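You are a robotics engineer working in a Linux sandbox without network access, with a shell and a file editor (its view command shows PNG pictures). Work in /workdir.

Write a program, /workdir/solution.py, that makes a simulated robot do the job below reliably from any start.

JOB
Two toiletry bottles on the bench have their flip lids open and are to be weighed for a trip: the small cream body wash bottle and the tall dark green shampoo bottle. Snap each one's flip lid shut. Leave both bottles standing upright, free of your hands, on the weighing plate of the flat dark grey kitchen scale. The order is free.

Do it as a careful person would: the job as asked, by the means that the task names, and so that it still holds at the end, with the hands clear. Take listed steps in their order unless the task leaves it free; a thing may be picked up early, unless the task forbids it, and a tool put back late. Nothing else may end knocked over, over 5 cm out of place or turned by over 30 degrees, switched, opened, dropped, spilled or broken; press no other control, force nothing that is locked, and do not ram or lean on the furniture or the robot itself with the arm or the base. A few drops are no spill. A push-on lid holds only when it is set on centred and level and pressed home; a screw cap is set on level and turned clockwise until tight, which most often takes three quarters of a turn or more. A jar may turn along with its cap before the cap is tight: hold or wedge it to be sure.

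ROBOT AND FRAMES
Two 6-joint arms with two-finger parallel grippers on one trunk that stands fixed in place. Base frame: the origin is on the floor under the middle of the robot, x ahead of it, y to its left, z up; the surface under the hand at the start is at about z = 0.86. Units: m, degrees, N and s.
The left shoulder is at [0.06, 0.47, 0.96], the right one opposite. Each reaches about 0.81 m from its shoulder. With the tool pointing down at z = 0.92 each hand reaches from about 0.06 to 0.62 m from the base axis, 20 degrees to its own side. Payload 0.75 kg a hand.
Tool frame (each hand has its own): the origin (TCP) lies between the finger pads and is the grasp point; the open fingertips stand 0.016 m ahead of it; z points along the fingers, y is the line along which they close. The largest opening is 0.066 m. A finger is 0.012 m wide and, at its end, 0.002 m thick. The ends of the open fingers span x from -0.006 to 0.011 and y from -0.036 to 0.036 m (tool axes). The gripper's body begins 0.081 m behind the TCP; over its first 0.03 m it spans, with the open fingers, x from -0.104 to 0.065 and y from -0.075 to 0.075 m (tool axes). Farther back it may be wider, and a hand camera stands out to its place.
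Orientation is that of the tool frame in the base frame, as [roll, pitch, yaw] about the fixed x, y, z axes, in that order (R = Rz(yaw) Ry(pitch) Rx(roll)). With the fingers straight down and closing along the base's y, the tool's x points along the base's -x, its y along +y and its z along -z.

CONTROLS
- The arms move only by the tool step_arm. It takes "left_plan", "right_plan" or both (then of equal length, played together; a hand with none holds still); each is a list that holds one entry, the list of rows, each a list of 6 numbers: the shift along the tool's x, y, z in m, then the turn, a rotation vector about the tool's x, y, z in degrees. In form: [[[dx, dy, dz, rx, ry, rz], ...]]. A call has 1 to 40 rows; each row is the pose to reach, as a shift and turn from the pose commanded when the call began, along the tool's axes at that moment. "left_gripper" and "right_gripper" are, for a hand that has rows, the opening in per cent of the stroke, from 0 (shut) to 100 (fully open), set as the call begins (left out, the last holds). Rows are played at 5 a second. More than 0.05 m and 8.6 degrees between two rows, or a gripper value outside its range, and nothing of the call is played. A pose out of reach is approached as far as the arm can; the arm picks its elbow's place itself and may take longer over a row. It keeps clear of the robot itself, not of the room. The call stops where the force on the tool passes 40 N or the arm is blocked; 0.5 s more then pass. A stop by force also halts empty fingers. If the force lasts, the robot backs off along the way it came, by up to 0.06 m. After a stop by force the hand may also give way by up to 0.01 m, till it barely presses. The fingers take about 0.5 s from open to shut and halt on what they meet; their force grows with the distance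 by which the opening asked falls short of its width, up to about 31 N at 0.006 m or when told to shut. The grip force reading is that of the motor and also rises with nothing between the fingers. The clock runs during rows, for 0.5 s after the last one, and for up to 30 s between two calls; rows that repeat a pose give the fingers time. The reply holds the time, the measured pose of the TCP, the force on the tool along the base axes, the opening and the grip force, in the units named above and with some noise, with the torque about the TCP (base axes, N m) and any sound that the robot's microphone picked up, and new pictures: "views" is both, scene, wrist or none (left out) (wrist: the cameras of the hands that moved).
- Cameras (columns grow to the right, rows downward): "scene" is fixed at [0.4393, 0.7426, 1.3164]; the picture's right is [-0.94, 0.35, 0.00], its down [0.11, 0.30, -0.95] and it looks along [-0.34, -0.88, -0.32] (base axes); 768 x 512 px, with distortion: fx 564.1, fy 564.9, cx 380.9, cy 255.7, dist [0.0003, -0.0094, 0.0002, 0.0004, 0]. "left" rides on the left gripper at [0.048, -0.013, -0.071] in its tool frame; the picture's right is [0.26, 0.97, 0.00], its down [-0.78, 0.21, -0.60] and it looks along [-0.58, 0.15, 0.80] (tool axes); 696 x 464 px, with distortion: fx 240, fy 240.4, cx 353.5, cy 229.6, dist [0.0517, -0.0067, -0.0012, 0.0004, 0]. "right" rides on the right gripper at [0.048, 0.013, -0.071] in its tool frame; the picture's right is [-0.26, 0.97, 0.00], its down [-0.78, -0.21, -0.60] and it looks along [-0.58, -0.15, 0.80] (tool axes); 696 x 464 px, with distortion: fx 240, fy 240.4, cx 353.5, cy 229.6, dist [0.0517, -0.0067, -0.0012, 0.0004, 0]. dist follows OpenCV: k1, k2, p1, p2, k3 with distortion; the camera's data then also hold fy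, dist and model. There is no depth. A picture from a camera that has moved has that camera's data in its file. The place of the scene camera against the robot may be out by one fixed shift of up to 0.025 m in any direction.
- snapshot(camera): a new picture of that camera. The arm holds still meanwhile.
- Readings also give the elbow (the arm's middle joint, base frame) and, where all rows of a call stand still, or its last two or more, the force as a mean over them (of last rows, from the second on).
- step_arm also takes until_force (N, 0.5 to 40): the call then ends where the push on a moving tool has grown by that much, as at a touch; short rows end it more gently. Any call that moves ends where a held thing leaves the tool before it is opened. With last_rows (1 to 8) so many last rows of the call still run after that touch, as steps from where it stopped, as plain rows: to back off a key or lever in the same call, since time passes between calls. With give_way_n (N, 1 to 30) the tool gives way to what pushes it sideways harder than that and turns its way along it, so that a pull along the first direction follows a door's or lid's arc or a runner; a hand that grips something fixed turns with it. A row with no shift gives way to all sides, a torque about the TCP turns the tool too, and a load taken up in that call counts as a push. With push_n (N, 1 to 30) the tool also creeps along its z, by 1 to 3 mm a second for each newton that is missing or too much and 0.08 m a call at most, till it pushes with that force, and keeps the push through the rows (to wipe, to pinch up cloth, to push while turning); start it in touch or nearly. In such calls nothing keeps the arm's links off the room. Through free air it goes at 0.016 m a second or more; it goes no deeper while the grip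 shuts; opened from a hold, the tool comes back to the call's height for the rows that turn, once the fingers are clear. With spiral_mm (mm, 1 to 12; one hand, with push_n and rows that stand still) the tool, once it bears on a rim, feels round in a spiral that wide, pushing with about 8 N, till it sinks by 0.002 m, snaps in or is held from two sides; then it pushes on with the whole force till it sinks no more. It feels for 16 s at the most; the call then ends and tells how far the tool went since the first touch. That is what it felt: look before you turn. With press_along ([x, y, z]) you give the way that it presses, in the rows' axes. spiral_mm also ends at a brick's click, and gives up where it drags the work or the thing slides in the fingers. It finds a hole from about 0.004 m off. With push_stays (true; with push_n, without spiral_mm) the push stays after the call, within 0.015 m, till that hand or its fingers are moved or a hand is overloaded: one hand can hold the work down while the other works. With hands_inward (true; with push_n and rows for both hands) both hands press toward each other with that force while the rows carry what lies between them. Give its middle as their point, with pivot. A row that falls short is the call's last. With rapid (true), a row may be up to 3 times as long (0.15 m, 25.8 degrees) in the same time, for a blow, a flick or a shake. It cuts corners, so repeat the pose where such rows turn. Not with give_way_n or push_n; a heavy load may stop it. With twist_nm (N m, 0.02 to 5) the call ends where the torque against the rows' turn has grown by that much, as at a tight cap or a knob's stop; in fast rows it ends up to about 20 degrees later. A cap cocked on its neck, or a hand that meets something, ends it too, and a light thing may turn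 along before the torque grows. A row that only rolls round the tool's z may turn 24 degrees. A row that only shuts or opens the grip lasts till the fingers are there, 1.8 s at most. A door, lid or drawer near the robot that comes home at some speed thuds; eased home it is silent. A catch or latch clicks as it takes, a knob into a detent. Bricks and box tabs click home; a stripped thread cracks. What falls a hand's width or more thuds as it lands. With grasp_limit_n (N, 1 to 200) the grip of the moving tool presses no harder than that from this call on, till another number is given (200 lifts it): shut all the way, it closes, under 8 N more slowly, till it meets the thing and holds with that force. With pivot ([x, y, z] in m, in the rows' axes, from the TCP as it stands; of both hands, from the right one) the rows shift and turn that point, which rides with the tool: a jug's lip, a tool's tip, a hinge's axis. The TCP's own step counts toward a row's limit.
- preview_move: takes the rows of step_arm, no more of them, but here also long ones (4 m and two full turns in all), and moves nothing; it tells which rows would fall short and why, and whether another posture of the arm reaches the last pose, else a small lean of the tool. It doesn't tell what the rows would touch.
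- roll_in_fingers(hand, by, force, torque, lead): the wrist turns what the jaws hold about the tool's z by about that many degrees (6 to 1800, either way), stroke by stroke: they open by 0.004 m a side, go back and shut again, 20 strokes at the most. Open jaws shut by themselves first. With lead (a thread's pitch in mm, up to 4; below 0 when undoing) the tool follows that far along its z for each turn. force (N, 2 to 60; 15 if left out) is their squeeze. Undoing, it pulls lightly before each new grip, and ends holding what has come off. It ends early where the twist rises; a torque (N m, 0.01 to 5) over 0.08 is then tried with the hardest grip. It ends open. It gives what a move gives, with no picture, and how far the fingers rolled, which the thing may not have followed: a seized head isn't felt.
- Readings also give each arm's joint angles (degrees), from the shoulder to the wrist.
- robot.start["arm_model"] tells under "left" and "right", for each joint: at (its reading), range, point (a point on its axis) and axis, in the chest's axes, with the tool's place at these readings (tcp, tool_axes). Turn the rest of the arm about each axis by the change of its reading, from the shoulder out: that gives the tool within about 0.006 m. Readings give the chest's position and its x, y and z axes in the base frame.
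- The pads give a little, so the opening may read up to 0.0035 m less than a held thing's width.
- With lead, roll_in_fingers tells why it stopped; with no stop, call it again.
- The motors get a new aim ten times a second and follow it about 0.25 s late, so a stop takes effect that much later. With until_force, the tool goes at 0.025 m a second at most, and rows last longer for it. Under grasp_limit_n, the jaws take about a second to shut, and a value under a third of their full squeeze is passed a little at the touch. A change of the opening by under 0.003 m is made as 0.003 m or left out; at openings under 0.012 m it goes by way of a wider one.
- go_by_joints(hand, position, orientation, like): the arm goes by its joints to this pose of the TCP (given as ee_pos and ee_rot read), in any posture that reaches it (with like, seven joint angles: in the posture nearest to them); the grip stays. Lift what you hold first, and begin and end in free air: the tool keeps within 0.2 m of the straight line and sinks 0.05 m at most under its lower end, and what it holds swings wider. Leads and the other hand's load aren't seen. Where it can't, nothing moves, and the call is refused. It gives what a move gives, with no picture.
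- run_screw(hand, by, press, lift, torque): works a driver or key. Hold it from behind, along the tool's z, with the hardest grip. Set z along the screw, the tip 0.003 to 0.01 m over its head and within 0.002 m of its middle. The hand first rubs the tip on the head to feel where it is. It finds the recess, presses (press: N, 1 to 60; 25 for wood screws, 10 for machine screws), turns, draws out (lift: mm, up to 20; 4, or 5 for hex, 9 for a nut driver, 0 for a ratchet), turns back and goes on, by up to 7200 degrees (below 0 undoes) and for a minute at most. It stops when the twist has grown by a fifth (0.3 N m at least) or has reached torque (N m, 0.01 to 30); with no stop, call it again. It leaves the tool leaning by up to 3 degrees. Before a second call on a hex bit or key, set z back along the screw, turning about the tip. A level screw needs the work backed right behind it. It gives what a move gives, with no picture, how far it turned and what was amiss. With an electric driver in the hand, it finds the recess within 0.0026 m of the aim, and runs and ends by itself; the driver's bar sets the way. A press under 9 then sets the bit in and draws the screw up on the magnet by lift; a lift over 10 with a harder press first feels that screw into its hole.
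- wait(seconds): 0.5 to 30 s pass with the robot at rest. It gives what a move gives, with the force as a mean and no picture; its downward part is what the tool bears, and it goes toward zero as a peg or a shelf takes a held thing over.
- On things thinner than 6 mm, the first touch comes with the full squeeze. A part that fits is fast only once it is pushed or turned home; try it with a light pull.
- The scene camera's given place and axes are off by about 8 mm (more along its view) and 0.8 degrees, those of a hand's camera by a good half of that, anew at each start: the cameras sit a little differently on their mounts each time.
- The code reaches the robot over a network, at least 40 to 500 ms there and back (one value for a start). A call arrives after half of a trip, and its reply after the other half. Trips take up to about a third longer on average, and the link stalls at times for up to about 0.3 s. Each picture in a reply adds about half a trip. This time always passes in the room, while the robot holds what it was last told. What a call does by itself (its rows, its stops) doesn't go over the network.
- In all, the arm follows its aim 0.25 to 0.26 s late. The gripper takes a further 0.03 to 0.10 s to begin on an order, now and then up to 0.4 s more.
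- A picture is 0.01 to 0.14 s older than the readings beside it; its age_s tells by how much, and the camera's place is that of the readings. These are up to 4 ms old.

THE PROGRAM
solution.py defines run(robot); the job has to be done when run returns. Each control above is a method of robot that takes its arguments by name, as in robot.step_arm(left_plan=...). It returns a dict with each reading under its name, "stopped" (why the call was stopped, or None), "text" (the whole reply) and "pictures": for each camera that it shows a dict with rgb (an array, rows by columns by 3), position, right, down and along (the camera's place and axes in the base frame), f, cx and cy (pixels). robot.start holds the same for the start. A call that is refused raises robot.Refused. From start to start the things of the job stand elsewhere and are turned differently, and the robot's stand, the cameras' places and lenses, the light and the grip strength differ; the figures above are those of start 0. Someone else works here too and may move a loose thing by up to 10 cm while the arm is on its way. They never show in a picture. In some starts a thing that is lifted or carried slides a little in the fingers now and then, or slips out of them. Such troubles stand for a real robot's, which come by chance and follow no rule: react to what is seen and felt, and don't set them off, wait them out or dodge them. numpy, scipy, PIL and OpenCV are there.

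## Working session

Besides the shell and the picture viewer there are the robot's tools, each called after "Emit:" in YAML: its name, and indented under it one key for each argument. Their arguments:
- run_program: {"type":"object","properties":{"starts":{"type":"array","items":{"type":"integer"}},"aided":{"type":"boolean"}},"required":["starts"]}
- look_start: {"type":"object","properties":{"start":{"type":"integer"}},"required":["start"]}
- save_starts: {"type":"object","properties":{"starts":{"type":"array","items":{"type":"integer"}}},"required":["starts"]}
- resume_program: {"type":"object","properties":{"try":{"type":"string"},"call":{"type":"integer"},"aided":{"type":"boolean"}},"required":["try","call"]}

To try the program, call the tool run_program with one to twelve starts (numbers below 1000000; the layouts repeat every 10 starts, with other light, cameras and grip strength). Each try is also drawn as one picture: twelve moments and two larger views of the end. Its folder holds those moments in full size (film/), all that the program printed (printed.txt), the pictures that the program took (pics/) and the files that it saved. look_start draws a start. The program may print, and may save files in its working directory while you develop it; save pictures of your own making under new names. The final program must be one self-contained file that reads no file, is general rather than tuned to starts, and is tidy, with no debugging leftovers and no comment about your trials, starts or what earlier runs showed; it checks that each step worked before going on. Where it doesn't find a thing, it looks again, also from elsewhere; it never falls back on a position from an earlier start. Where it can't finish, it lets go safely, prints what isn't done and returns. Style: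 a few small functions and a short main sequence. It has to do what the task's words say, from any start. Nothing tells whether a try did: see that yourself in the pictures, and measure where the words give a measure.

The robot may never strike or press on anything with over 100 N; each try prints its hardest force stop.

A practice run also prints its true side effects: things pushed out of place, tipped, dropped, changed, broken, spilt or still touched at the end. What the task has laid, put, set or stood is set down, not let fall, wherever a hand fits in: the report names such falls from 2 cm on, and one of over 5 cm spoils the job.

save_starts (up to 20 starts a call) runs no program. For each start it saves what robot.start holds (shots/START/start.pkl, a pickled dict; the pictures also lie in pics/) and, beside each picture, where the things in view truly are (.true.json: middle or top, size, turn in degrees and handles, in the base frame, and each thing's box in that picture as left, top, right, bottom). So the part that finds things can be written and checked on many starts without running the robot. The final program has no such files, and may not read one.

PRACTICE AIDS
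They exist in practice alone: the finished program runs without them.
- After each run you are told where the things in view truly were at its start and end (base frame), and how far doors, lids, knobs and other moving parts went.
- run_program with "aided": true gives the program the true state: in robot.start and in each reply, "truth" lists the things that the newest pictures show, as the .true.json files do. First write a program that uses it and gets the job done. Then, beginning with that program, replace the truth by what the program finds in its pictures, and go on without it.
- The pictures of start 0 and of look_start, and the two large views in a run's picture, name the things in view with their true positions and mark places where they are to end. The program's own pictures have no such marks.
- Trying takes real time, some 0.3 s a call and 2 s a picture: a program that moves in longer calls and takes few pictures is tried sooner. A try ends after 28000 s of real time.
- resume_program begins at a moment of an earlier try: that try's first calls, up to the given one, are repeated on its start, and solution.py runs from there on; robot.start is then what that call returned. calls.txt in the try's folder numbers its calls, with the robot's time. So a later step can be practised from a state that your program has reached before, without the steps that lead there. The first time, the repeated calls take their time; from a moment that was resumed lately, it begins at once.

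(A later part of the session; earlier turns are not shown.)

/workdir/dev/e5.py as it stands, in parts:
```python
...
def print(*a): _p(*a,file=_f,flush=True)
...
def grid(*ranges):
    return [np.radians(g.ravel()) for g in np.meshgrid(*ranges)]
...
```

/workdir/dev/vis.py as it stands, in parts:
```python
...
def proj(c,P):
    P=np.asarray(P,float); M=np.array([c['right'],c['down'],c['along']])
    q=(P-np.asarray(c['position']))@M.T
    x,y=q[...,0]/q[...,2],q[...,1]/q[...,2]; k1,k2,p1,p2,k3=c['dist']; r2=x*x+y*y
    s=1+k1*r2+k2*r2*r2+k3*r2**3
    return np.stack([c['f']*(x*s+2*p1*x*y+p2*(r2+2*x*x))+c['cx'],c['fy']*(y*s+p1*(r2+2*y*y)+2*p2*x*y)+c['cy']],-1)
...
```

```bash
cd /workdir; for s in 14 17 18; do echo == $s; awk '/scale|carry pitch/{n++} {print}' runs/007_start$s/log.txt | head -40 | cut -c1-200; done
```

```text
== 14
mid t 16.5 err [ 1.5 -0.7  0.3] z 1.1283 F [7.2, -4.4, 8.0] w 0.066 | [0.315, 0.339, 0.923] tilt 0 yaw -17.0 lid 110.0 
mid t 19.9 err [-0.5  0.5 -1.5] z 1.0936 F [-0.9, 2.6, 1.8] w 0.066 | [0.315, 0.339, 0.923] tilt 0 yaw -17.0 lid 110.0 
pinch off,pitch,roll [20. 60. 15.] lean 7.0 skew 3.0 back 0.0323 cost 0.4
pre t 22.5 err [ 0.4 -1.  -0.7] z 1.0696 F [6.4, -8.1, 7.1] w 0.066 | [0.315, 0.339, 0.923] tilt 0 yaw -17.0 lid 110.0 
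pre2 t 24.6 err [0.3 2.6 3.3] z 1.0363 F [-2.3, -0.7, 7.3] w 0.066 | [0.315, 0.339, 0.923] tilt 0 yaw -17.0 lid 110.0 
in t 28.3 err [ 1.5 -0.9 -0.2] z 0.9895 F [-0.4, -0.6, 7.2] w 0.066 | [0.315, 0.339, 0.923] tilt 0 yaw -17.0 lid 110.0 
pinch t 30.1 err [ 0.7 -1.6 -0.9] z 0.9885 F [9.6, -5.1, 2.6] w 0.056 | [0.315, 0.339, 0.923] tilt 0 yaw -17.0 lid 110.0 
pinch t 31.4 err [-1.4 -1.   0.5] z 0.9897 F [13.1, -5.6, 1.0] w 0.046 | [0.316, 0.341, 0.924] tilt 1 yaw -17.0 lid 91.0 
pinch t 32.6 err [-0.4  0.4  0.4] z 0.9894 F [-9.5, 5.0, -1.1] w 0.0384 | [0.317, 0.344, 0.924] tilt 1 yaw -17.0 lid 87.3 
pinch t 34.4 err [-0.1  0.6 -0.1] z 0.9889 F [-5.0, 6.0, 0.9] w 0.0351 | [0.319, 0.351, 0.925] tilt 6 yaw -17.0 lid 95.9 
out t 39.5 err [ 0.7 -0.  -2.1] z 1.0302 F [4.8, -1.1, -9.7] w 0.066 | [0.32, 0.359, 0.923] tilt 0 yaw -14.0 lid 79.5 
behind t 45.6 err [-0.1  0.2 -1.2] z 1.0257 F [-4.6, 1.1, 2.0] w 0.0 | [0.32, 0.359, 0.923] tilt 0 yaw -14.0 lid 79.5 
sweep t 47.8 err [1.6 0.7 1.3] z 1.0282 F [-7.3, 5.4, -8.1] w 0.0 | [0.32, 0.359, 0.923] tilt 0 yaw -14.0 lid 79.5 
sweep t 49.8 err [ 1.2 -0.3  1. ] z 1.0259 F [-4.5, 6.0, -4.9] w 0.0 | [0.32, 0.359, 0.923] tilt 0 yaw -14.0 lid 35.7 
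sweep t 51.6 err [0.5 1.2 2.2] z 1.0201 F [-0.6, 2.8, 13.9] w 0.0 | [0.32, 0.358, 0.924] tilt 1 yaw -14.0 lid -0.0 ['heard: click']
up t 55.0 err None z 1.0598 F [1.8, -2.9, -9.2] w 0.0 | [0.32, 0.358, 0.923] tilt 0 yaw -14.0 lid -0.0 
carry pitch 52.50000000000001
pregrasp t 73.7 err None z 1.0343 F [-2.0, -1.4, 8.2] w 0.0659 | [0.32, 0.358, 0.923] tilt 0 yaw -14.0 lid -0.0 
grasp t 82.3 err [ 1.2 -1.6  2.1] z 0.9845 F [7.5, -1.5, -1.8] w 0.0298 | [0.318, 0.354, 0.927] tilt 10 yaw -16.0 lid -0.0 
lift t 84.8 err [ 0.8  1.2 -2.5] z 1.0129 F [4.2, 0.0, -11.6] w 0.0298 | [0.317, 0.355, 0.956] tilt 10 yaw -16.0 lid -0.0 
carry t 95.7 err [-1.2 -0.2 -0.3] z 1.0151 F [-8.5, 14.8, -4.2] w 0.0295 | [0.376, 0.061, 0.959] tilt 8 yaw -43.0 lid 0.6 
lower t 98.2 err [-0.1  0.1 -0.9] z 1.0095 F [-0.7, 0.3, 3.8] w 0.0295 | [0.377, 0.061, 0.954] tilt 9 yaw -42.0 lid 0.5 
lower t 99.6 err [ 1.  -0.5  1.2] z 1.0066 F [1.6, -0.3, 5.1] w 0.0295 | [0.378, 0.061, 0.951] tilt 9 yaw -42.0 lid 0.5 
lower t 101.2 err [-0.2 -0.9  0.5] z 1.0009 F [1.9, -1.3, 5.2] w 0.0295 | [0.377, 0.06, 0.945] tilt 9 yaw -42.0 lid 0.5 
lower t 102.7 err [ 1.8 -1.7  1.7] z 0.9991 F [6.8, -7.6, 11.0] w 0.0291 | [0.379, 0.06, 0.943] tilt 9 yaw -43.0 lid -0.0 
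open t 104.5 err None z 0.9952 F [1.4, -3.7, 6.1] w 0.066 | [0.37, 0.055, 0.942] tilt 1 yaw -47.0 lid -0.0 
back t 108.4 err None z 1.0698 F [0.3, -1.7, -8.4] w 0.066 | [0.366, 0.054, 0.941] tilt 0 yaw -48.0 lid 32.4 
mid t 118.8 err [-0.1 -1.1  2.4] z 1.2004 F [-8.7, -8.9, -13.1] w 0.066 | [0.359, -0.166, 0.958] tilt 0 yaw 10.0 lid 110.0 
mid t 122.1 err [ 0.8  0.8 -3.1] z 1.162 F [-3.5, -1.8, -1.4] w 0.066 | [0.359, -0.166, 0.958] tilt 0 yaw 10.0 lid 110.0 
pinch off,pitch,roll [-20.  55.  15.] lean 9.0 skew 3.0 back 0.0322 cost 0.3
pre t 126.5 err [-0.4 -0.3  0.1] z 1.1372 F [8.6, 10.9, 8.2] w 0.066 | [0.359, -0.166, 0.958] tilt 0 yaw 10.0 lid 110.0 
pre2 t 128.7 err [-0.5 -0.9  2.2] z 1.1029 F [-1.6, 0.9, 6.1] w 0.066 | [0.359, -0.166, 0.958] tilt 0 yaw 10.0 lid 110.0 
in t 132.4 err [ 0.5  1.6 -0.8] z 1.0589 F [-1.6, -0.2, 6.0] w 0.066 | [0.359, -0.166, 0.958] tilt 0 yaw 10.0 lid 110.0 
pinch t 134.1 err [ 0.2  1.4 -0.2] z 1.0593 F [9.7, 11.8, 1.8] w 0.056 | [0.359, -0.166, 0.958] tilt 0 yaw 10.0 lid 103.0 
pinch t 135.3 err [ 0.8 -1.4 -0.4] z 1.0588 F [8.7, 13.8, 4.5] w 0.0461 | [0.359, -0.167, 0.959] tilt 0 yaw 10.0 lid 83.6 
pinch t 137.0 err [ 0.2 -1.1  2.1] z 1.061 F [6.0, 6.6, 0.7] w 0.0395 | [0.359, -0.168, 0.959] tilt 1 yaw 10.0 lid 73.5 
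pinch t 138.7 err [1.8 0.4 4. ] z 1.0629 F [0.7, 0.4, 1.0] w 0.0331 | [0.36, -0.167, 0.959] tilt 0 yaw 9.0 lid -0.0 ['heard: click', 'stopped in row 2 (right hand): the held thing left the tool; the c
out t 143.7 err [-1.7 -2.9  1. ] z 1.1009 F [2.7, 2.1, -8.3] w 0.066 | [0.359, -0.168, 0.958] tilt 0 yaw 9.0 lid -0.0 
behind t 149.4 err [ 0.7 -1.  -0.9] z 1.0952 F [7.4, 14.8, 5.4] w 0.0 | [0.359, -0.168, 0.958] tilt 0 yaw 9.0 lid -0.0 
sweep t 151.7 err [ 1.5  0.7 -0.3] z 1.0958 F [7.4, 14.1, 4.7] w 0.0 | [0.359, -0.168, 0.958] tilt 0 yaw 9.0 lid -0.0 
== 17
mid t 13.9 err [0.4 0.5 0.6] z 1.1286 F [-0.6, -0.2, 6.1] w 0.0661 | [0.443, 0.312, 0.923] tilt 0 yaw -26.0 lid 110.0 
mid t 16.6 err [ 1.3 -1.6  0.4] z 1.0955 F [-9.3, 6.8, -8.5] w 0.0661 | [0.443, 0.312, 0.923] tilt 0 yaw -26.0 lid 110.0 
pinch off,pitch,roll [ 5. 55. 15.] lean 9.0 skew 4.0 back 0.0323 cost 0.1
pre t 19.3 err [-1.5  1.5 -1.3] z 1.0658 F [9.0, -5.1, 3.9] w 0.0661 | [0.443, 0.312, 0.923] tilt 0 yaw -26.0 lid 110.0 
pre2 t 20.8 err [0.5 0.3 0.5] z 1.0312 F [-0.1, -1.4, 5.5] w 0.0661 | [0.443, 0.312, 0.923] tilt 0 yaw -26.0 lid 110.0 
in t 23.9 err [ 0.1 -0.5 -0.9] z 0.9888 F [-1.2, 0.0, 4.7] w 0.0661 | [0.443, 0.312, 0.923] tilt 0 yaw -26.0 lid 110.0 
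pinch t 25.0 err [ 0.7  0.2 -0.9] z 0.9886 F [12.5, -5.2, 0.3] w 0.056 | [0.443, 0.312, 0.923] tilt 0 yaw -26.0 lid 110.0 
pinch t 25.9 err [ 0.2 -0.7  1.1] z 0.9903 F [12.2, -4.1, -2.6] w 0.0458 | [0.443, 0.313, 0.924] tilt 1 yaw -26.0 lid 84.1 
pinch t 27.7 err [-0.6 -2.4  2.3] z 0.9912 F [-2.7, -0.8, 0.6] w 0.0367 | [0.444, 0.314, 0.924] tilt 2 yaw -28.0 lid 92.0 ['stopped in row 2 (left hand): the held thing left the tool; the commanded po
pinch t 28.7 err [-0.2 -2.   2.2] z 0.9911 F [-9.0, -1.3, 5.8] w 0.0367 | [0.444, 0.315, 0.924] tilt 2 yaw -27.0 lid 91.8 
out t 33.0 err [ 1.8 -1.4  1.4] z 1.0313 F [4.1, -0.1, -7.6] w 0.0658 | [0.445, 0.316, 0.923] tilt 0 yaw -27.0 lid 91.7 
behind t 36.5 err [-0.9  0.1  0.5] z 1.0266 F [1.4, 1.7, 6.6] w 0.0 | [0.445, 0.316, 0.923] tilt 0 yaw -27.0 lid 91.7 
sweep t 38.6 err [ 0.4  0.2 -0.6] z 1.0255 F [13.3, -2.7, 2.3] w 0.0 | [0.445, 0.316, 0.924] tilt 0 yaw -27.0 lid 78.6 
sweep t 40.2 err [-0.1 -0.3  0.1] z 1.0242 F [13.1, -3.9, 2.0] w 0.0 | [0.445, 0.316, 0.923] tilt 0 yaw -27.0 lid 39.3 
sweep t 41.7 err [ 0.2  0.1 -0.8] z 1.0163 F [-2.7, 2.4, 2.0] w 0.0 | [0.445, 0.316, 0.923] tilt 0 yaw -27.0 lid 0.0 ['heard: click']
up t 44.4 err None z 1.0623 F [1.4, -0.2, -8.5] w 0.0 | [0.445, 0.316, 0.923] tilt 0 yaw -27.0 lid 0.0 
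carry pitch 50.0
pregrasp t 59.1 err None z 1.0319 F [0.3, 1.1, 6.3] w 0.0655 | [0.445, 0.316, 0.923] tilt 0 yaw -27.0 lid 0.0 
grasp t 64.0 err [-1.2 -0.8 -2.7] z 0.9796 F [-6.3, 2.7, 2.1] w 0.0301 | [0.444, 0.312, 0.925] tilt 8 yaw -27.0 lid 0.0 
lift t 66.3 err [ 1.3 -0.5  0.3] z 1.0156 F [2.4, -1.2, -10.5] w 0.0301 | [0.447, 0.312, 0.961] tilt 8 yaw -27.0 lid 0.0 
carry t 73.0 err [0.  0.5 1.6] z 1.0169 F [-12.5, 10.7, -5.0] w 0.0301 | [0.478, 0.101, 0.963] tilt 8 yaw -47.0 lid 0.0 
lower t 74.6 err [-0.4  0.7 -0.1] z 1.0102 F [0.6, -0.5, 5.2] w 0.0301 | [0.478, 0.101, 0.957] tilt 8 yaw -47.0 lid 0.0 
lower t 75.8 err [-0.2  0.2 -1. ] z 1.0043 F [0.3, -0.8, 4.9] w 0.0301 | [0.478, 0.101, 0.951] tilt 8 yaw -47.0 lid 0.0 
lower t 77.0 err [-0.5 -0.5  0.4] z 1.0007 F [0.9, -1.9, 4.3] w 0.0301 | [0.477, 0.1, 0.947] tilt 8 yaw -47.0 lid 0.0 
lower t 78.2 err [-0.5 -0.9 -0.4] z 0.9969 F [1.8, -2.1, 4.3] w 0.0301 | [0.477, 0.1, 0.943] tilt 8 yaw -47.0 lid 0.1 
open t 79.8 err None z 0.9966 F [-0.1, 1.2, 3.9] w 0.0661 | [0.473, 0.092, 0.942] tilt 2 yaw -43.0 lid -0.0 
back t 83.1 err None z 1.0703 F [2.5, -3.0, -6.8] w 0.0661 | [0.465, 0.088, 0.941] tilt 0 yaw -45.0 lid 38.1 
mid t 93.4 err [ 2.9  1.6 -2.6] z 1.1769 F [-13.1, -17.5, -17.5] w 0.0661 | [0.473, -0.06, 0.958] tilt 0 yaw -2.0 lid 110.0 
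mid t 96.1 err [ 0.4 -0.   0.5] z 1.1528 F [-13.8, -10.9, -11.0] w 0.0661 | [0.473, -0.06, 0.958] tilt 0 yaw -2.0 lid 110.0 
pinch off,pitch,roll [-30.  55.  15.] lean 9.0 skew 4.0 back 0.0323 cost 0.6
pre t 100.1 err [-1.1  0.9 -0.7] z 1.1364 F [-12.6, -20.6, -15.1] w 0.0661 | [0.473, -0.06, 0.958] tilt 0 yaw -2.0 lid 110.0 
pre2 t 101.5 err [-1.2 -1.  -0.1] z 1.1006 F [1.9, 3.2, 8.2] w 0.0661 | [0.473, -0.06, 0.958] tilt 0 yaw -2.0 lid 110.0 
in t 106.6 err [ 0.4 -0.5  1.8] z 1.0615 F [17.4, 21.9, 8.3] w 0.0661 | [0.473, -0.06, 0.958] tilt 0 yaw -2.0 lid 110.0 
pinch t 107.8 err [-0.5  1.1 -1.5] z 1.058 F [11.4, 15.2, 5.8] w 0.056 | [0.473, -0.06, 0.958] tilt 0 yaw -2.0 lid 109.8 
pinch t 108.8 err [-0.8  0.4 -1.7] z 1.0575 F [5.8, 9.3, -1.6] w 0.0458 | [0.473, -0.06, 0.958] tilt 0 yaw -2.0 lid 91.5 
pinch t 109.8 err [-0.8  0.8  2.9] z 1.0618 F [11.2, 15.0, 2.9] w 0.036 | [0.473, -0.06, 0.959] tilt 0 yaw -2.0 lid 44.1 
pinch t 110.8 err [ 0.7 -1.3  1.6] z 1.0605 F [15.6, 20.5, 8.0] w 0.0329 | [0.473, -0.06, 0.958] tilt 0 yaw -2.0 lid -0.0 ['heard: click']
out t 114.8 err [ 0.   1.5 -0.5] z 1.0994 F [5.9, 6.3, -3.6] w 0.0658 | [0.473, -0.06, 0.958] tilt 0 yaw -2.0 lid 0.0 
behind t 118.3 err [-1.4 -0.7 -0.5] z 1.0956 F [21.6, 29.4, 13.3] w 0.0 | [0.473, -0.06, 0.958] tilt 0 yaw -2.0 lid 0.0 
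sweep t 120.3 err [ 0.5 -0.1 -0. ] z 1.0961 F [20.0, 27.1, 13.1] w 0.0 | [0.473, -0.06, 0.958] tilt 0 yaw -2.0 lid 0.0 
== 18
mid t 14.3 err [ 3.4 -0.7  6.6] z 1.1346 F [-15.7, 10.7, -13.0] w 0.066 | [0.469, 0.122, 0.923] tilt 0 yaw 154.0 lid 110.0 
mid t 17.0 err [-0.8  0.5 -0.3] z 1.0948 F [-12.1, 12.6, -8.0] w 0.066 | [0.469, 0.122, 0.923] tilt 0 yaw 154.0 lid 110.0 
pinch off,pitch,roll [  0.  55. -15.] lean 9.0 skew 2.0 back 0.0322 cost 0.1
pre t 18.9 err [-0.4  1.2 -3.9] z 1.0631 F [12.6, -12.3, 3.9] w 0.066 | [0.469, 0.122, 0.923] tilt 0 yaw 154.0 lid 110.0 
pre2 t 20.4 err [0.1 0.2 3. ] z 1.0337 F [-0.4, -0.8, 6.4] w 0.066 | [0.469, 0.122, 0.923] tilt 0 yaw 154.0 lid 110.0 
in t 23.5 err [ 0.5 -0.5  0.3] z 0.99 F [-11.8, 9.5, -1.0] w 0.066 | [0.475, 0.125, 0.924] tilt 3 yaw 167.0 lid 150.0 
pinch t 24.6 err [ 0. -2.  1.] z 0.9905 F [12.0, -12.0, 0.8] w 0.0594 | [0.476, 0.126, 0.925] tilt 4 yaw 167.0 lid 150.0 
pinch t 25.6 err [-0.1 -0.2  2.2] z 0.9914 F [12.0, -13.6, 2.7] w 0.0587 | [0.476, 0.128, 0.925] tilt 5 yaw 167.0 lid 150.0 
pinch t 26.6 err [ 0.2 -1.2  2.4] z 0.9913 F [2.3, -4.5, 9.8] w 0.0587 | [0.477, 0.128, 0.925] tilt 6 yaw 167.0 lid 150.0 
pinch t 27.6 err [ 1.3 -0.4  3.2] z 0.9921 F [-11.4, 8.5, 1.4] w 0.0584 | [0.477, 0.129, 0.925] tilt 6 yaw 167.0 lid 150.0 
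out t 31.8 err [ 0.1  1.4 -4.3] z 1.0256 F [13.0, -11.4, 0.1] w 0.066 | [0.474, 0.122, 0.923] tilt 0 yaw 167.0 lid 131.2 
behind t 36.9 err [ 0.5  0.1 -1.5] z 1.0246 F [-3.8, 2.6, -1.4] w 0.0 | [0.474, 0.122, 0.923] tilt 0 yaw 167.0 lid 142.0 
sweep t 38.8 err [-0.  -1.  -0.9] z 1.0252 F [13.3, -14.1, 3.3] w 0.0 | [0.474, 0.122, 0.923] tilt 0 yaw 167.0 lid 142.0 
sweep t 40.4 err [-0.1  0.4 -0.3] z 1.0238 F [14.7, -14.0, 2.8] w 0.0 | [0.474, 0.122, 0.923] tilt 0 yaw 167.0 lid 142.0 
sweep t 41.8 err [0.7 0.6 1. ] z 1.0181 F [15.4, -13.7, 1.8] w 0.0 | [0.474, 0.122, 0.923] tilt 0 yaw 167.0 lid 142.0 
press t 43.0 err [0.1 0.1 8.9] z 1.015 F [15.2, -12.2, 3.0] w 0.0 | [0.474, 0.122, 0.923] tilt 0 yaw 167.0 lid 142.0 
press t 44.1 err [-0.6  0.8  2. ] z 1.0081 F [7.3, -4.7, 4.5] w 0.0 | [0.474, 0.122, 0.923] tilt 0 yaw 167.0 lid 142.0 
press t 45.3 err [-0.8  0.4  1.7] z 1.0078 F [-10.3, 8.8, 0.6] w 0.0 | [0.474, 0.121, 0.924] tilt 0 yaw 167.0 lid 142.0 
press t 46.5 err [-0.  -0.7  2. ] z 1.0081 F [-10.6, 8.8, 5.0] w 0.0 | [0.475, 0.121, 0.924] tilt 1 yaw 167.0 lid 142.0 
press t 47.6 err [ 1.5 -1.   2.1] z 1.0082 F [-10.4, 8.0, 5.4] w 0.0 | [0.475, 0.121, 0.924] tilt 1 yaw 167.0 lid 142.0 
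up t 50.3 err None z 1.0444 F [1.7, -1.5, -8.0] w 0.0 | [0.474, 0.122, 0.923] tilt 0 yaw 167.0 lid 142.0 
carry pitch 35.0
pregrasp t 64.7 err None z 1.024 F [0.5, 1.1, 6.7] w 0.0657 | [0.474, 0.122, 0.923] tilt 0 yaw 167.0 lid 142.0 
grasp t 69.6 err [ 0.8 -0.1  1.2] z 0.9829 F [-10.6, 7.8, 0.1] w 0.03 | [0.477, 0.122, 0.924] tilt 3 yaw 173.0 lid 143.7 
lift t 71.8 err [-1.1 -1.3 -5.1] z 1.0096 F [0.7, -1.4, -10.8] w 0.03 | [0.476, 0.123, 0.951] tilt 2 yaw 174.0 lid 143.7 
carry t 78.9 err [ 2.1 -0.7  4.4] z 1.0191 F [-21.7, 26.2, -6.4] w 0.03 | [0.533, -0.095, 0.961] tilt 2 yaw 163.0 lid 143.8 
lower t 80.3 err [-0.1  0.6 -0.9] z 1.0088 F [-20.1, 24.5, -7.9] w 0.03 | [0.53, -0.093, 0.951] tilt 2 yaw 163.0 lid 143.8 ['stopped in row 4 (left hand): the force on the tool passed its limit at 40 
lower t 81.4 err [ 1.1 -0.9 -4.8] z 0.9999 F [18.1, -21.2, 6.9] w 0.03 | [0.532, -0.095, 0.942] tilt 2 yaw 163.0 lid 143.8 
lower t 82.4 err [ 1.  -0.2  0.1] z 0.9998 F [19.4, -23.7, 8.0] w 0.03 | [0.532, -0.095, 0.942] tilt 2 yaw 163.0 lid 143.8 
lower t 83.6 err [0.2 0.5 3.2] z 0.9999 F [0.7, 0.5, -0.7] w 0.03 | [0.531, -0.094, 0.942] tilt 2 yaw 163.0 lid 143.8 
open t 85.5 err None z 0.9994 F [8.3, -9.1, 3.5] w 0.066 | [0.529, -0.097, 0.941] tilt 0 yaw 164.0 lid 143.8 
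back t 88.7 err None z 1.0305 F [18.2, -21.2, 1.0] w 0.066 | [0.529, -0.097, 0.941] tilt 0 yaw 164.0 lid 143.8 
mid t 100.2 err [2.5 0.5 0.1] z 1.1981 F [-14.1, -7.1, -17.0] w 0.066 | [0.467, -0.291, 0.958] tilt 0 yaw 174.0 lid 110.0 
mid t 102.9 err [-1.  -0.1  1.8] z 1.1669 F [2.8, 1.2, 8.9] w 0.066 | [0.467, -0.291, 0.958] tilt 0 yaw 174.0 lid 110.0 
pinch off,pitch,roll [-30.  50. -10.] lean 6.0 skew 7.0 back 0.0326 cost 0.7
pre t 106.2 err [-0.5  0.9 -0.8] z 1.1322 F [7.9, 5.8, 6.9] w 0.066 | [0.467, -0.291, 0.958] tilt 0 yaw 174.0 lid 110.0 
pre2 t 107.7 err [-0.9  0.1 -0.2] z 1.0975 F [0.7, 2.1, 7.2] w 0.066 | [0.467, -0.291, 0.958] tilt 0 yaw 174.0 lid 110.0 
in t 110.8 err [ 1.  -0.6 -0.1] z 1.0593 F [-0.8, 2.4, 7.3] w 0.066 | [0.467, -0.291, 0.958] tilt 0 yaw 174.0 lid 110.0 
pinch t 111.9 err [ 0.6 -0.6 -1. ] z 1.0582 F [3.1, 0.5, 5.6] w 0.0561 | [0.467, -0.291, 0.958] tilt 0 yaw 174.0 lid 106.3 
pinch t 112.8 err [-0.   0.2  0.8] z 1.0598 F [-11.7, -8.9, -7.3] w 0.0459 | [0.467, -0.29, 0.958] tilt 0 yaw 174.0 lid 93.0 
```

```bash
cd /workdir
cat > dev/ds.py <<'E'
import pickle, numpy as np, cv2
RUNS={0:'006_start0',**{s:f'007_start{s}' for s in range(10,20)}}
def load(s): return pickle.load(open(f'/workdir/runs/{RUNS.get(s,s)}/log.pkl','rb'))
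def pics(L,tag,side=None):
    for e in L:
        if e['tag']==tag and (side is None or e['side']==side):
            for cam,c in e['pictures'].items(): yield e,cam,c
E
cd dev; python -c "
from ds import *; from plt import grid
L=load(18)
ims=[]
for tag in ('lookout','mid','pre','pre2','in'):
  for e,cam,c in pics(L,tag,'left'): ims.append(c['rgb'][...,::-1])
for e,cam,c in pics(L,'pregrasp','left'): ims.append(c['rgb'][...,::-1])
cv2.imwrite('w.png',grid(ims[:8],2))
print(L[0]['truth'].keys()); print(L[0]['truth']['body wash bottle'],L[0]['truth']['body wash bottle flip lid'])
"
```

```text
dict_keys(['body wash bottle flip lid', 'body wash bottle', 'kitchen scale pan', 'shampoo bottle flip lid', 'shampoo bottle', 'kitchen scale tare button', 'kitchen scale'])
{'name': 'body wash bottle', 'centre': [0.469, 0.122, 0.923], 'size': [0.06, 0.037, 0.127], 'yaw': 154.0, 'tilt': 0, 'foot_top_z': [0.86, 0.987]} {'name': 'body wash bottle flip lid', 'centre': [0.459, 0.1, 1.002], 'handles': [[0.455, 0.093, 1.017]], 'moves': 'turns', 'axis': [0.9, -0.43, 0.0], 'pivot': [0.462, 0.108, 0.988], 'now': 110.0, 'shut_open': [0.0, 150.0]}
```

View /workdir/dev/w.png

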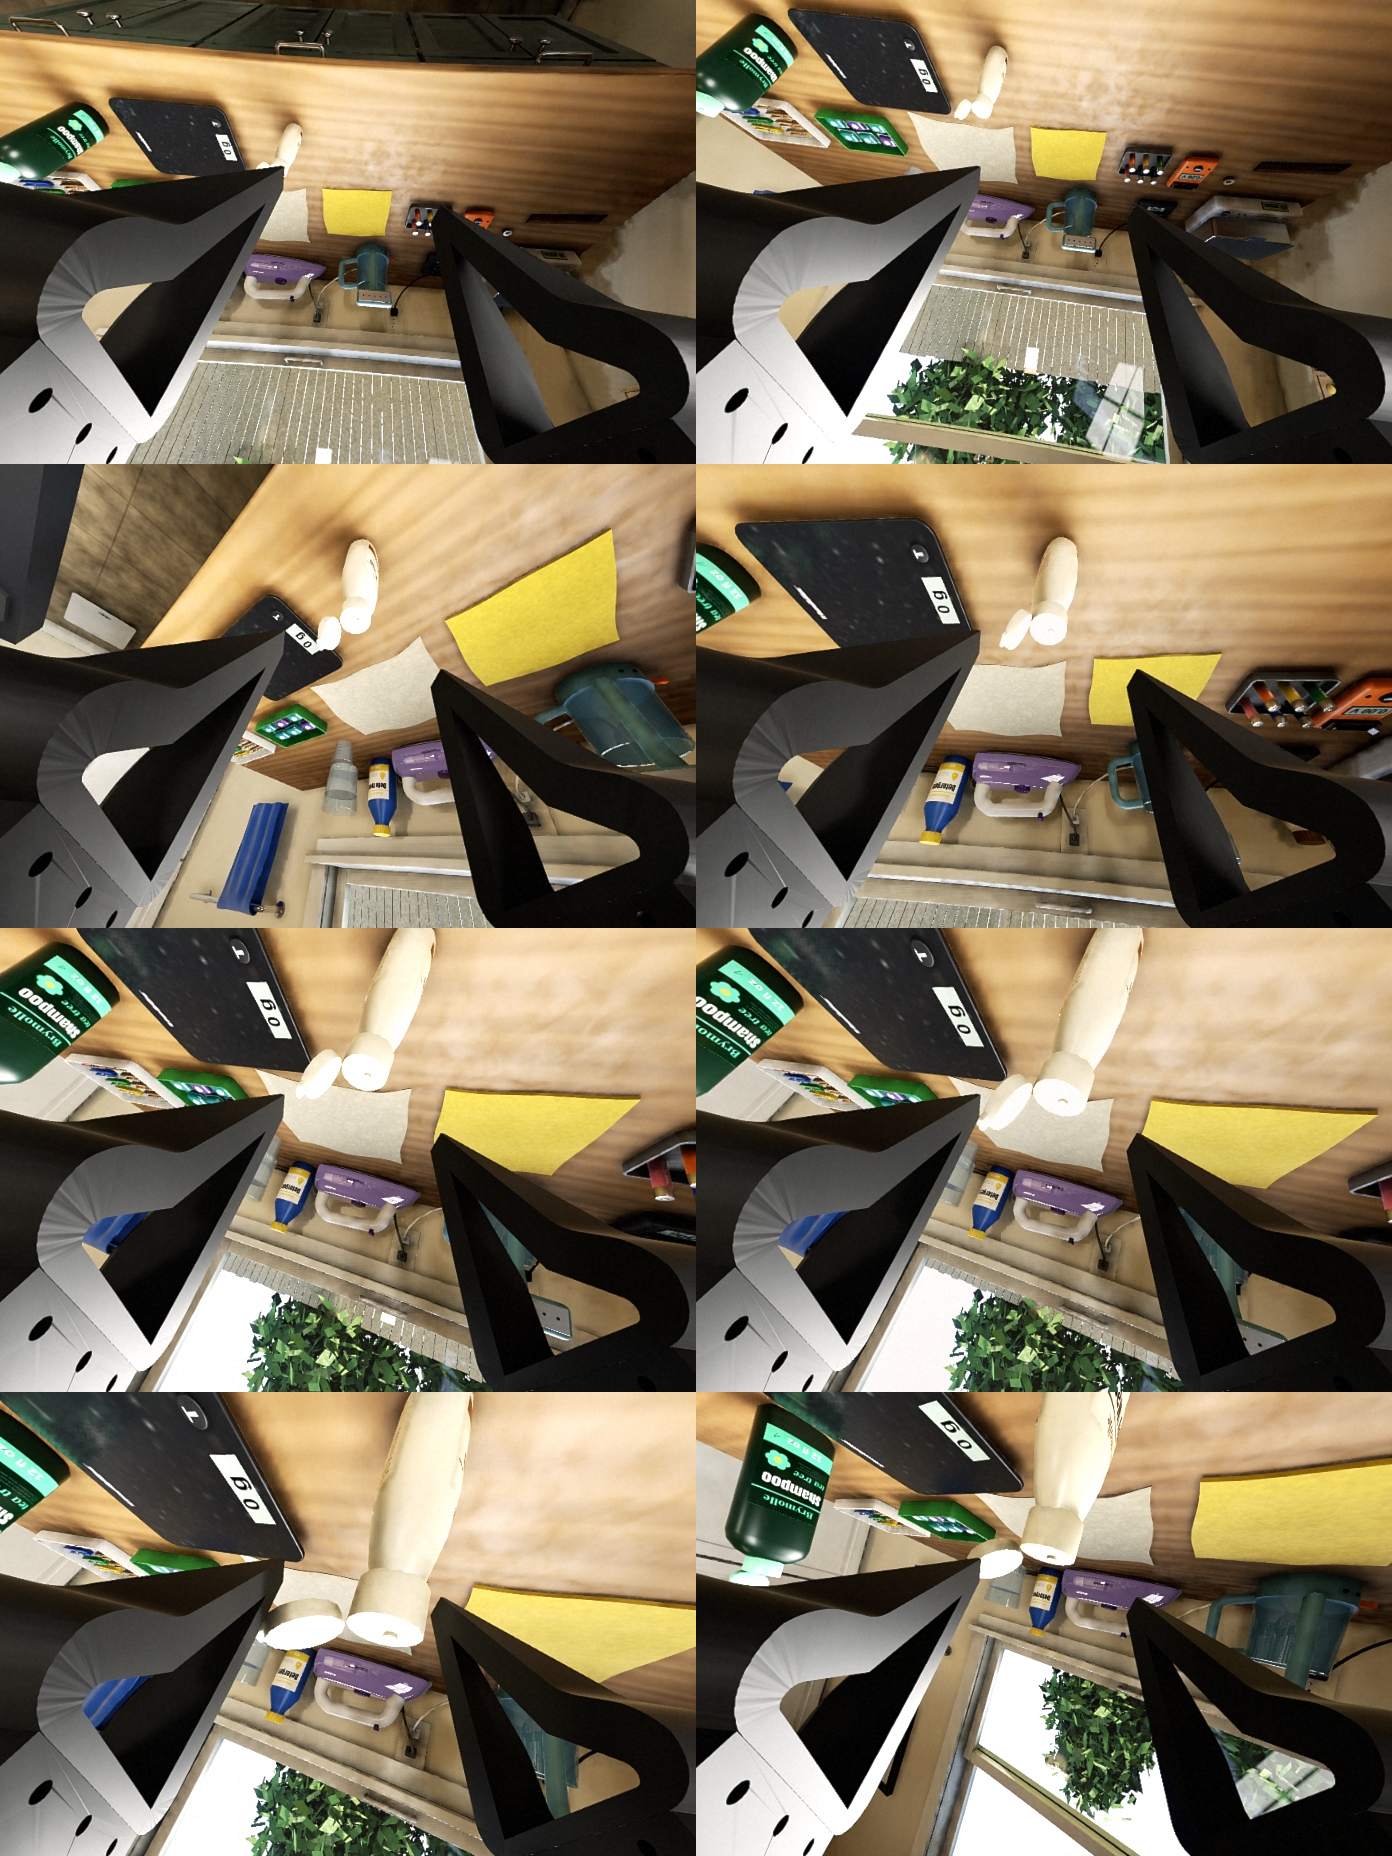

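```bash
cd /workdir/dev; python -c "
from ds import *; from plt import grid; from vis import *
ims=[]
for s in [0]+list(range(10,20)):
  L=load(s)
  for side,name in (('left','body wash bottle'),('right','shampoo bottle')):
    E=list(pics(L,'mid',side))+list(pics(L,'pre',side))
    for e,cam,c in E[:3]:
      t=e['truth'][name]; p=np.array(t['centre']); p[2]=t['foot_top_z'][1]-.02
      u,v=proj(c,p); im=cv2.getRectSubPix(c['rgb'][...,::-1].copy(),(160,160),(u,v)); ims.append(cv2.resize(im,None,fx=1.0,fy=1.0))
cv2.imwrite('w.png',grid([cv2.resize(i,None,fx=1.3,fy=1.3,interpolation=cv2.INTER_CUBIC) for i in ims[:36]],6))
cv2.imwrite('z.png',grid([cv2.resize(i,None,fx=1.3,fy=1.3,interpolation=cv2.INTER_CUBIC) for i in ims[36:]],6))
"
```

```text
(no output)
```

View /workdir/dev/w.png

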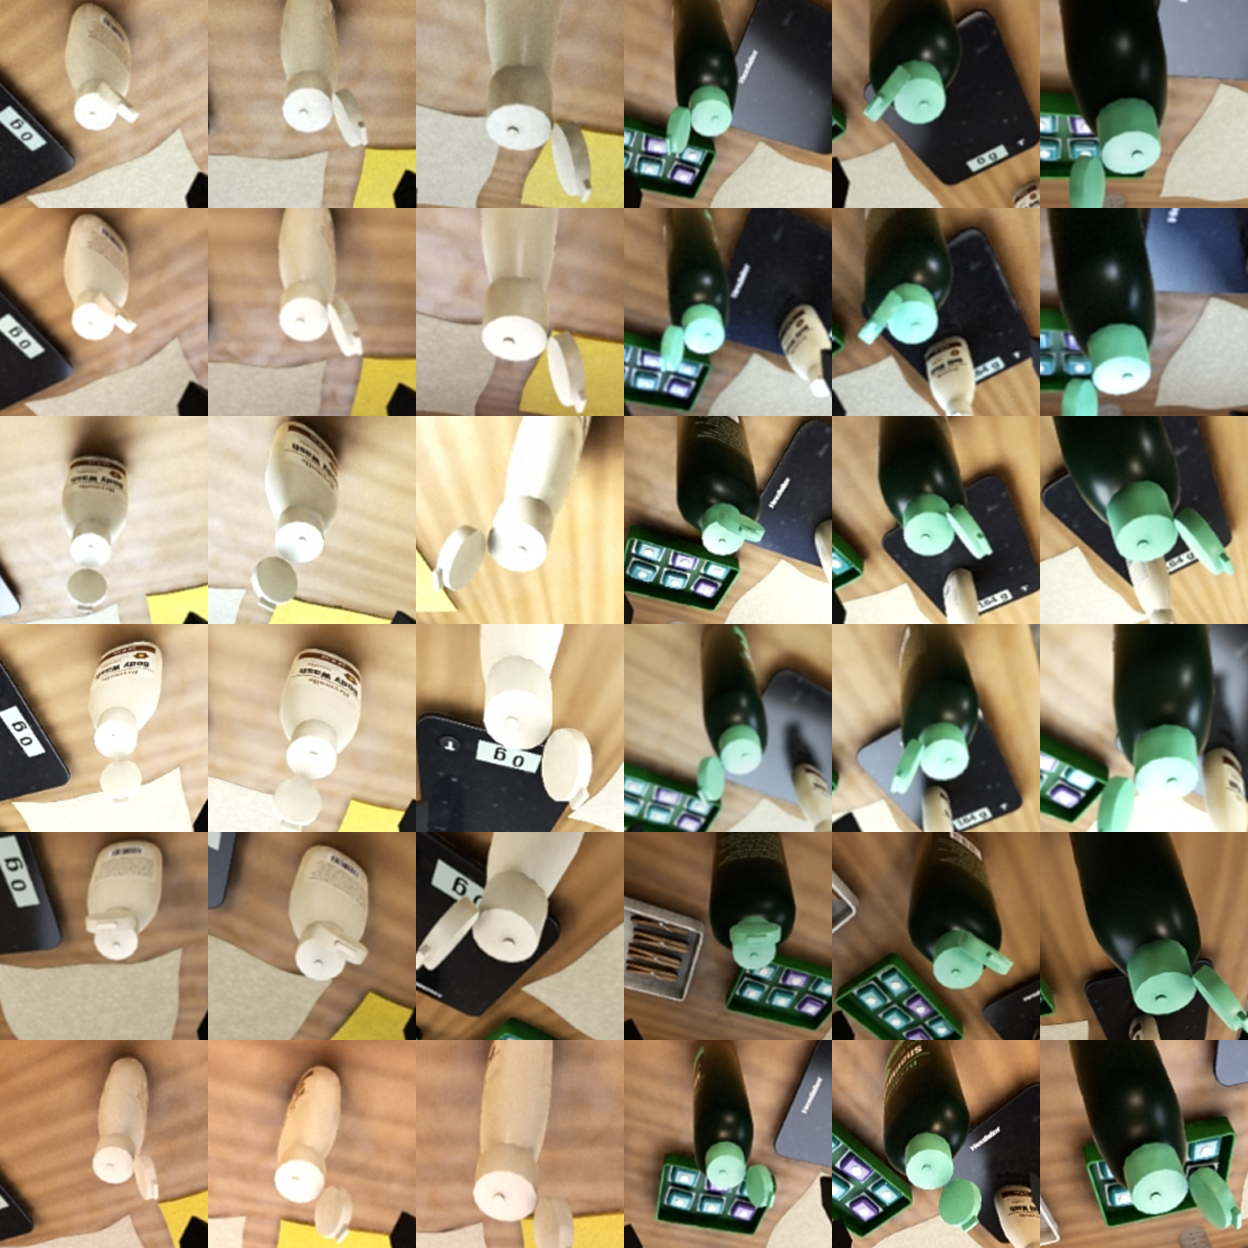

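View /workdir/dev/z.png

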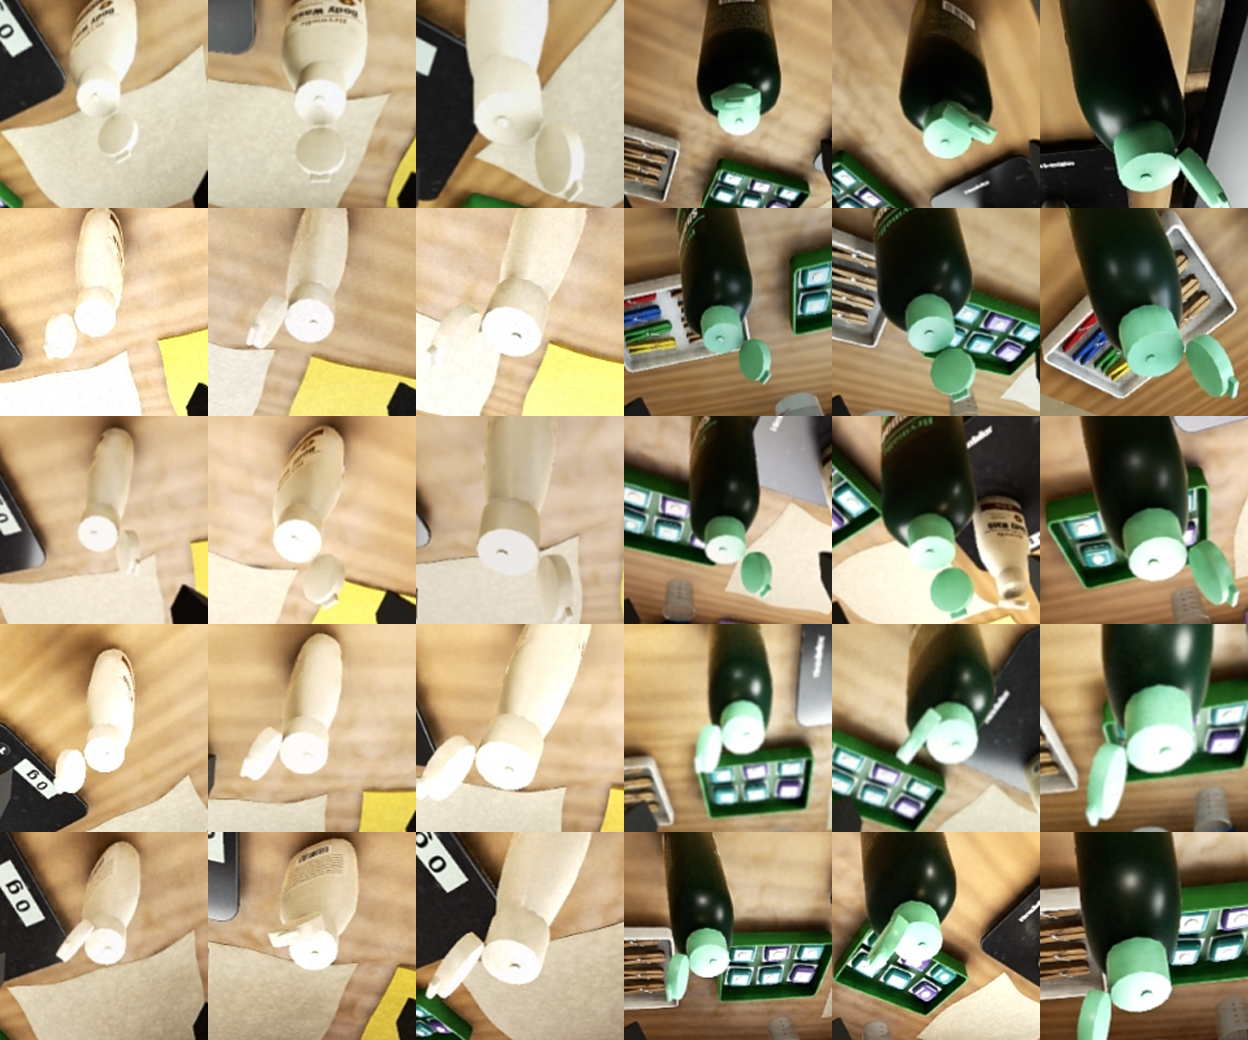

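```bash
cd /workdir/dev; grep -l MOVED ../runs/007*/log.txt; python -c "
from ds import *; from plt import grid; from vis import *
for s in [0]+list(range(10,20)):
  L=load(s)
  for n in ('kitchen scale','body wash bottle','shampoo bottle'):
    prev=None
    for e in L:
      t=e['truth'].get(n)
      if t is None: continue
      c=np.array(t['centre'])
      if prev is not None and np.linalg.norm(c-prev)>0.004 and e['tag'] in ('lookout','mid','pre','pre2','scale','pregrasp') + (('carried','placed','lifted') if n=='kitchen scale' else ()): print(s,n,e['tag'],e['side'],prev,c)
      prev=c
ims=[]
for s,side,name,tag in ((12,'right','shampoo bottle','in'),(11,'right','shampoo bottle','pre2'),(13,'left','body wash bottle','in'),(12,'right','shampoo bottle','pregrasp'),(13,'left','body wash bottle','pregrasp'),(16,'right','shampoo bottle','pregrasp')):
  L=load(s)
  for e,cam,c in pics(L,tag,side):
      t=e['truth'][name]; p=np.array(t['centre']); p[2]=t['foot_top_z'][1]-.005
      u,v=proj(c,p); w=200 if tag=='in' else 140; im=cv2.getRectSubPix(c['rgb'][...,::-1].copy(),(w,w),(u,v)); ims.append(cv2.resize(im,(460,460),interpolation=cv2.INTER_CUBIC))
cv2.imwrite('w.png',grid(ims,3))
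ims=[]
for s in (0,12,15,18):
  L=load(s)
  for e,cam,c in list(pics(L,'scale'))[::2]: ims.append(c['rgb'][:260,:,::-1])
cv2.imwrite('z.png',grid(ims,2))
print(L[0]['truth']['kitchen scale'],L[0]['truth']['kitchen scale tare button'],L[0]['truth']['kitchen scale pan'])
print({k:v for k,v in c.items() if k!='rgb'})
"
```

```text
{'name': 'kitchen scale', 'centre': [0.5, -0.11, 0.869], 'size': [0.17, 0.22, 0.018], 'yaw': 180.0, 'tilt': 0, 'foot_top_z': [0.86, 0.878]} {'name': 'kitchen scale tare button', 'centre': [0.445, -0.024, 0.879], 'handles': [[0.445, -0.024, 0.881]], 'moves': 'slides', 'axis': [0.0, 0.0, -1.0], 'now': -0.0, 'shut_open': [0.0, 0.002]} {'name': 'kitchen scale pan', 'top': [0.5, -0.128, 0.878], 'size': [0.146, 0.14], 'yaw': 180.0}
{'position': array([ 0.3449, -0.207 ,  1.1733]), 'right': array([-0.3944,  0.9171,  0.0578]), 'down': array([0.5898, 0.2044, 0.7813]), 'along': array([ 0.7047,  0.3422, -0.6216]), 'f': 240.0, 'cx': 353.5, 'cy': 229.6, 'fy': 240.4, 'dist': array([ 0.0517, -0.0067, -0.0012,  0.0004,  0.    ]), 'model': 'radial', 'age_s': 0.099}
```

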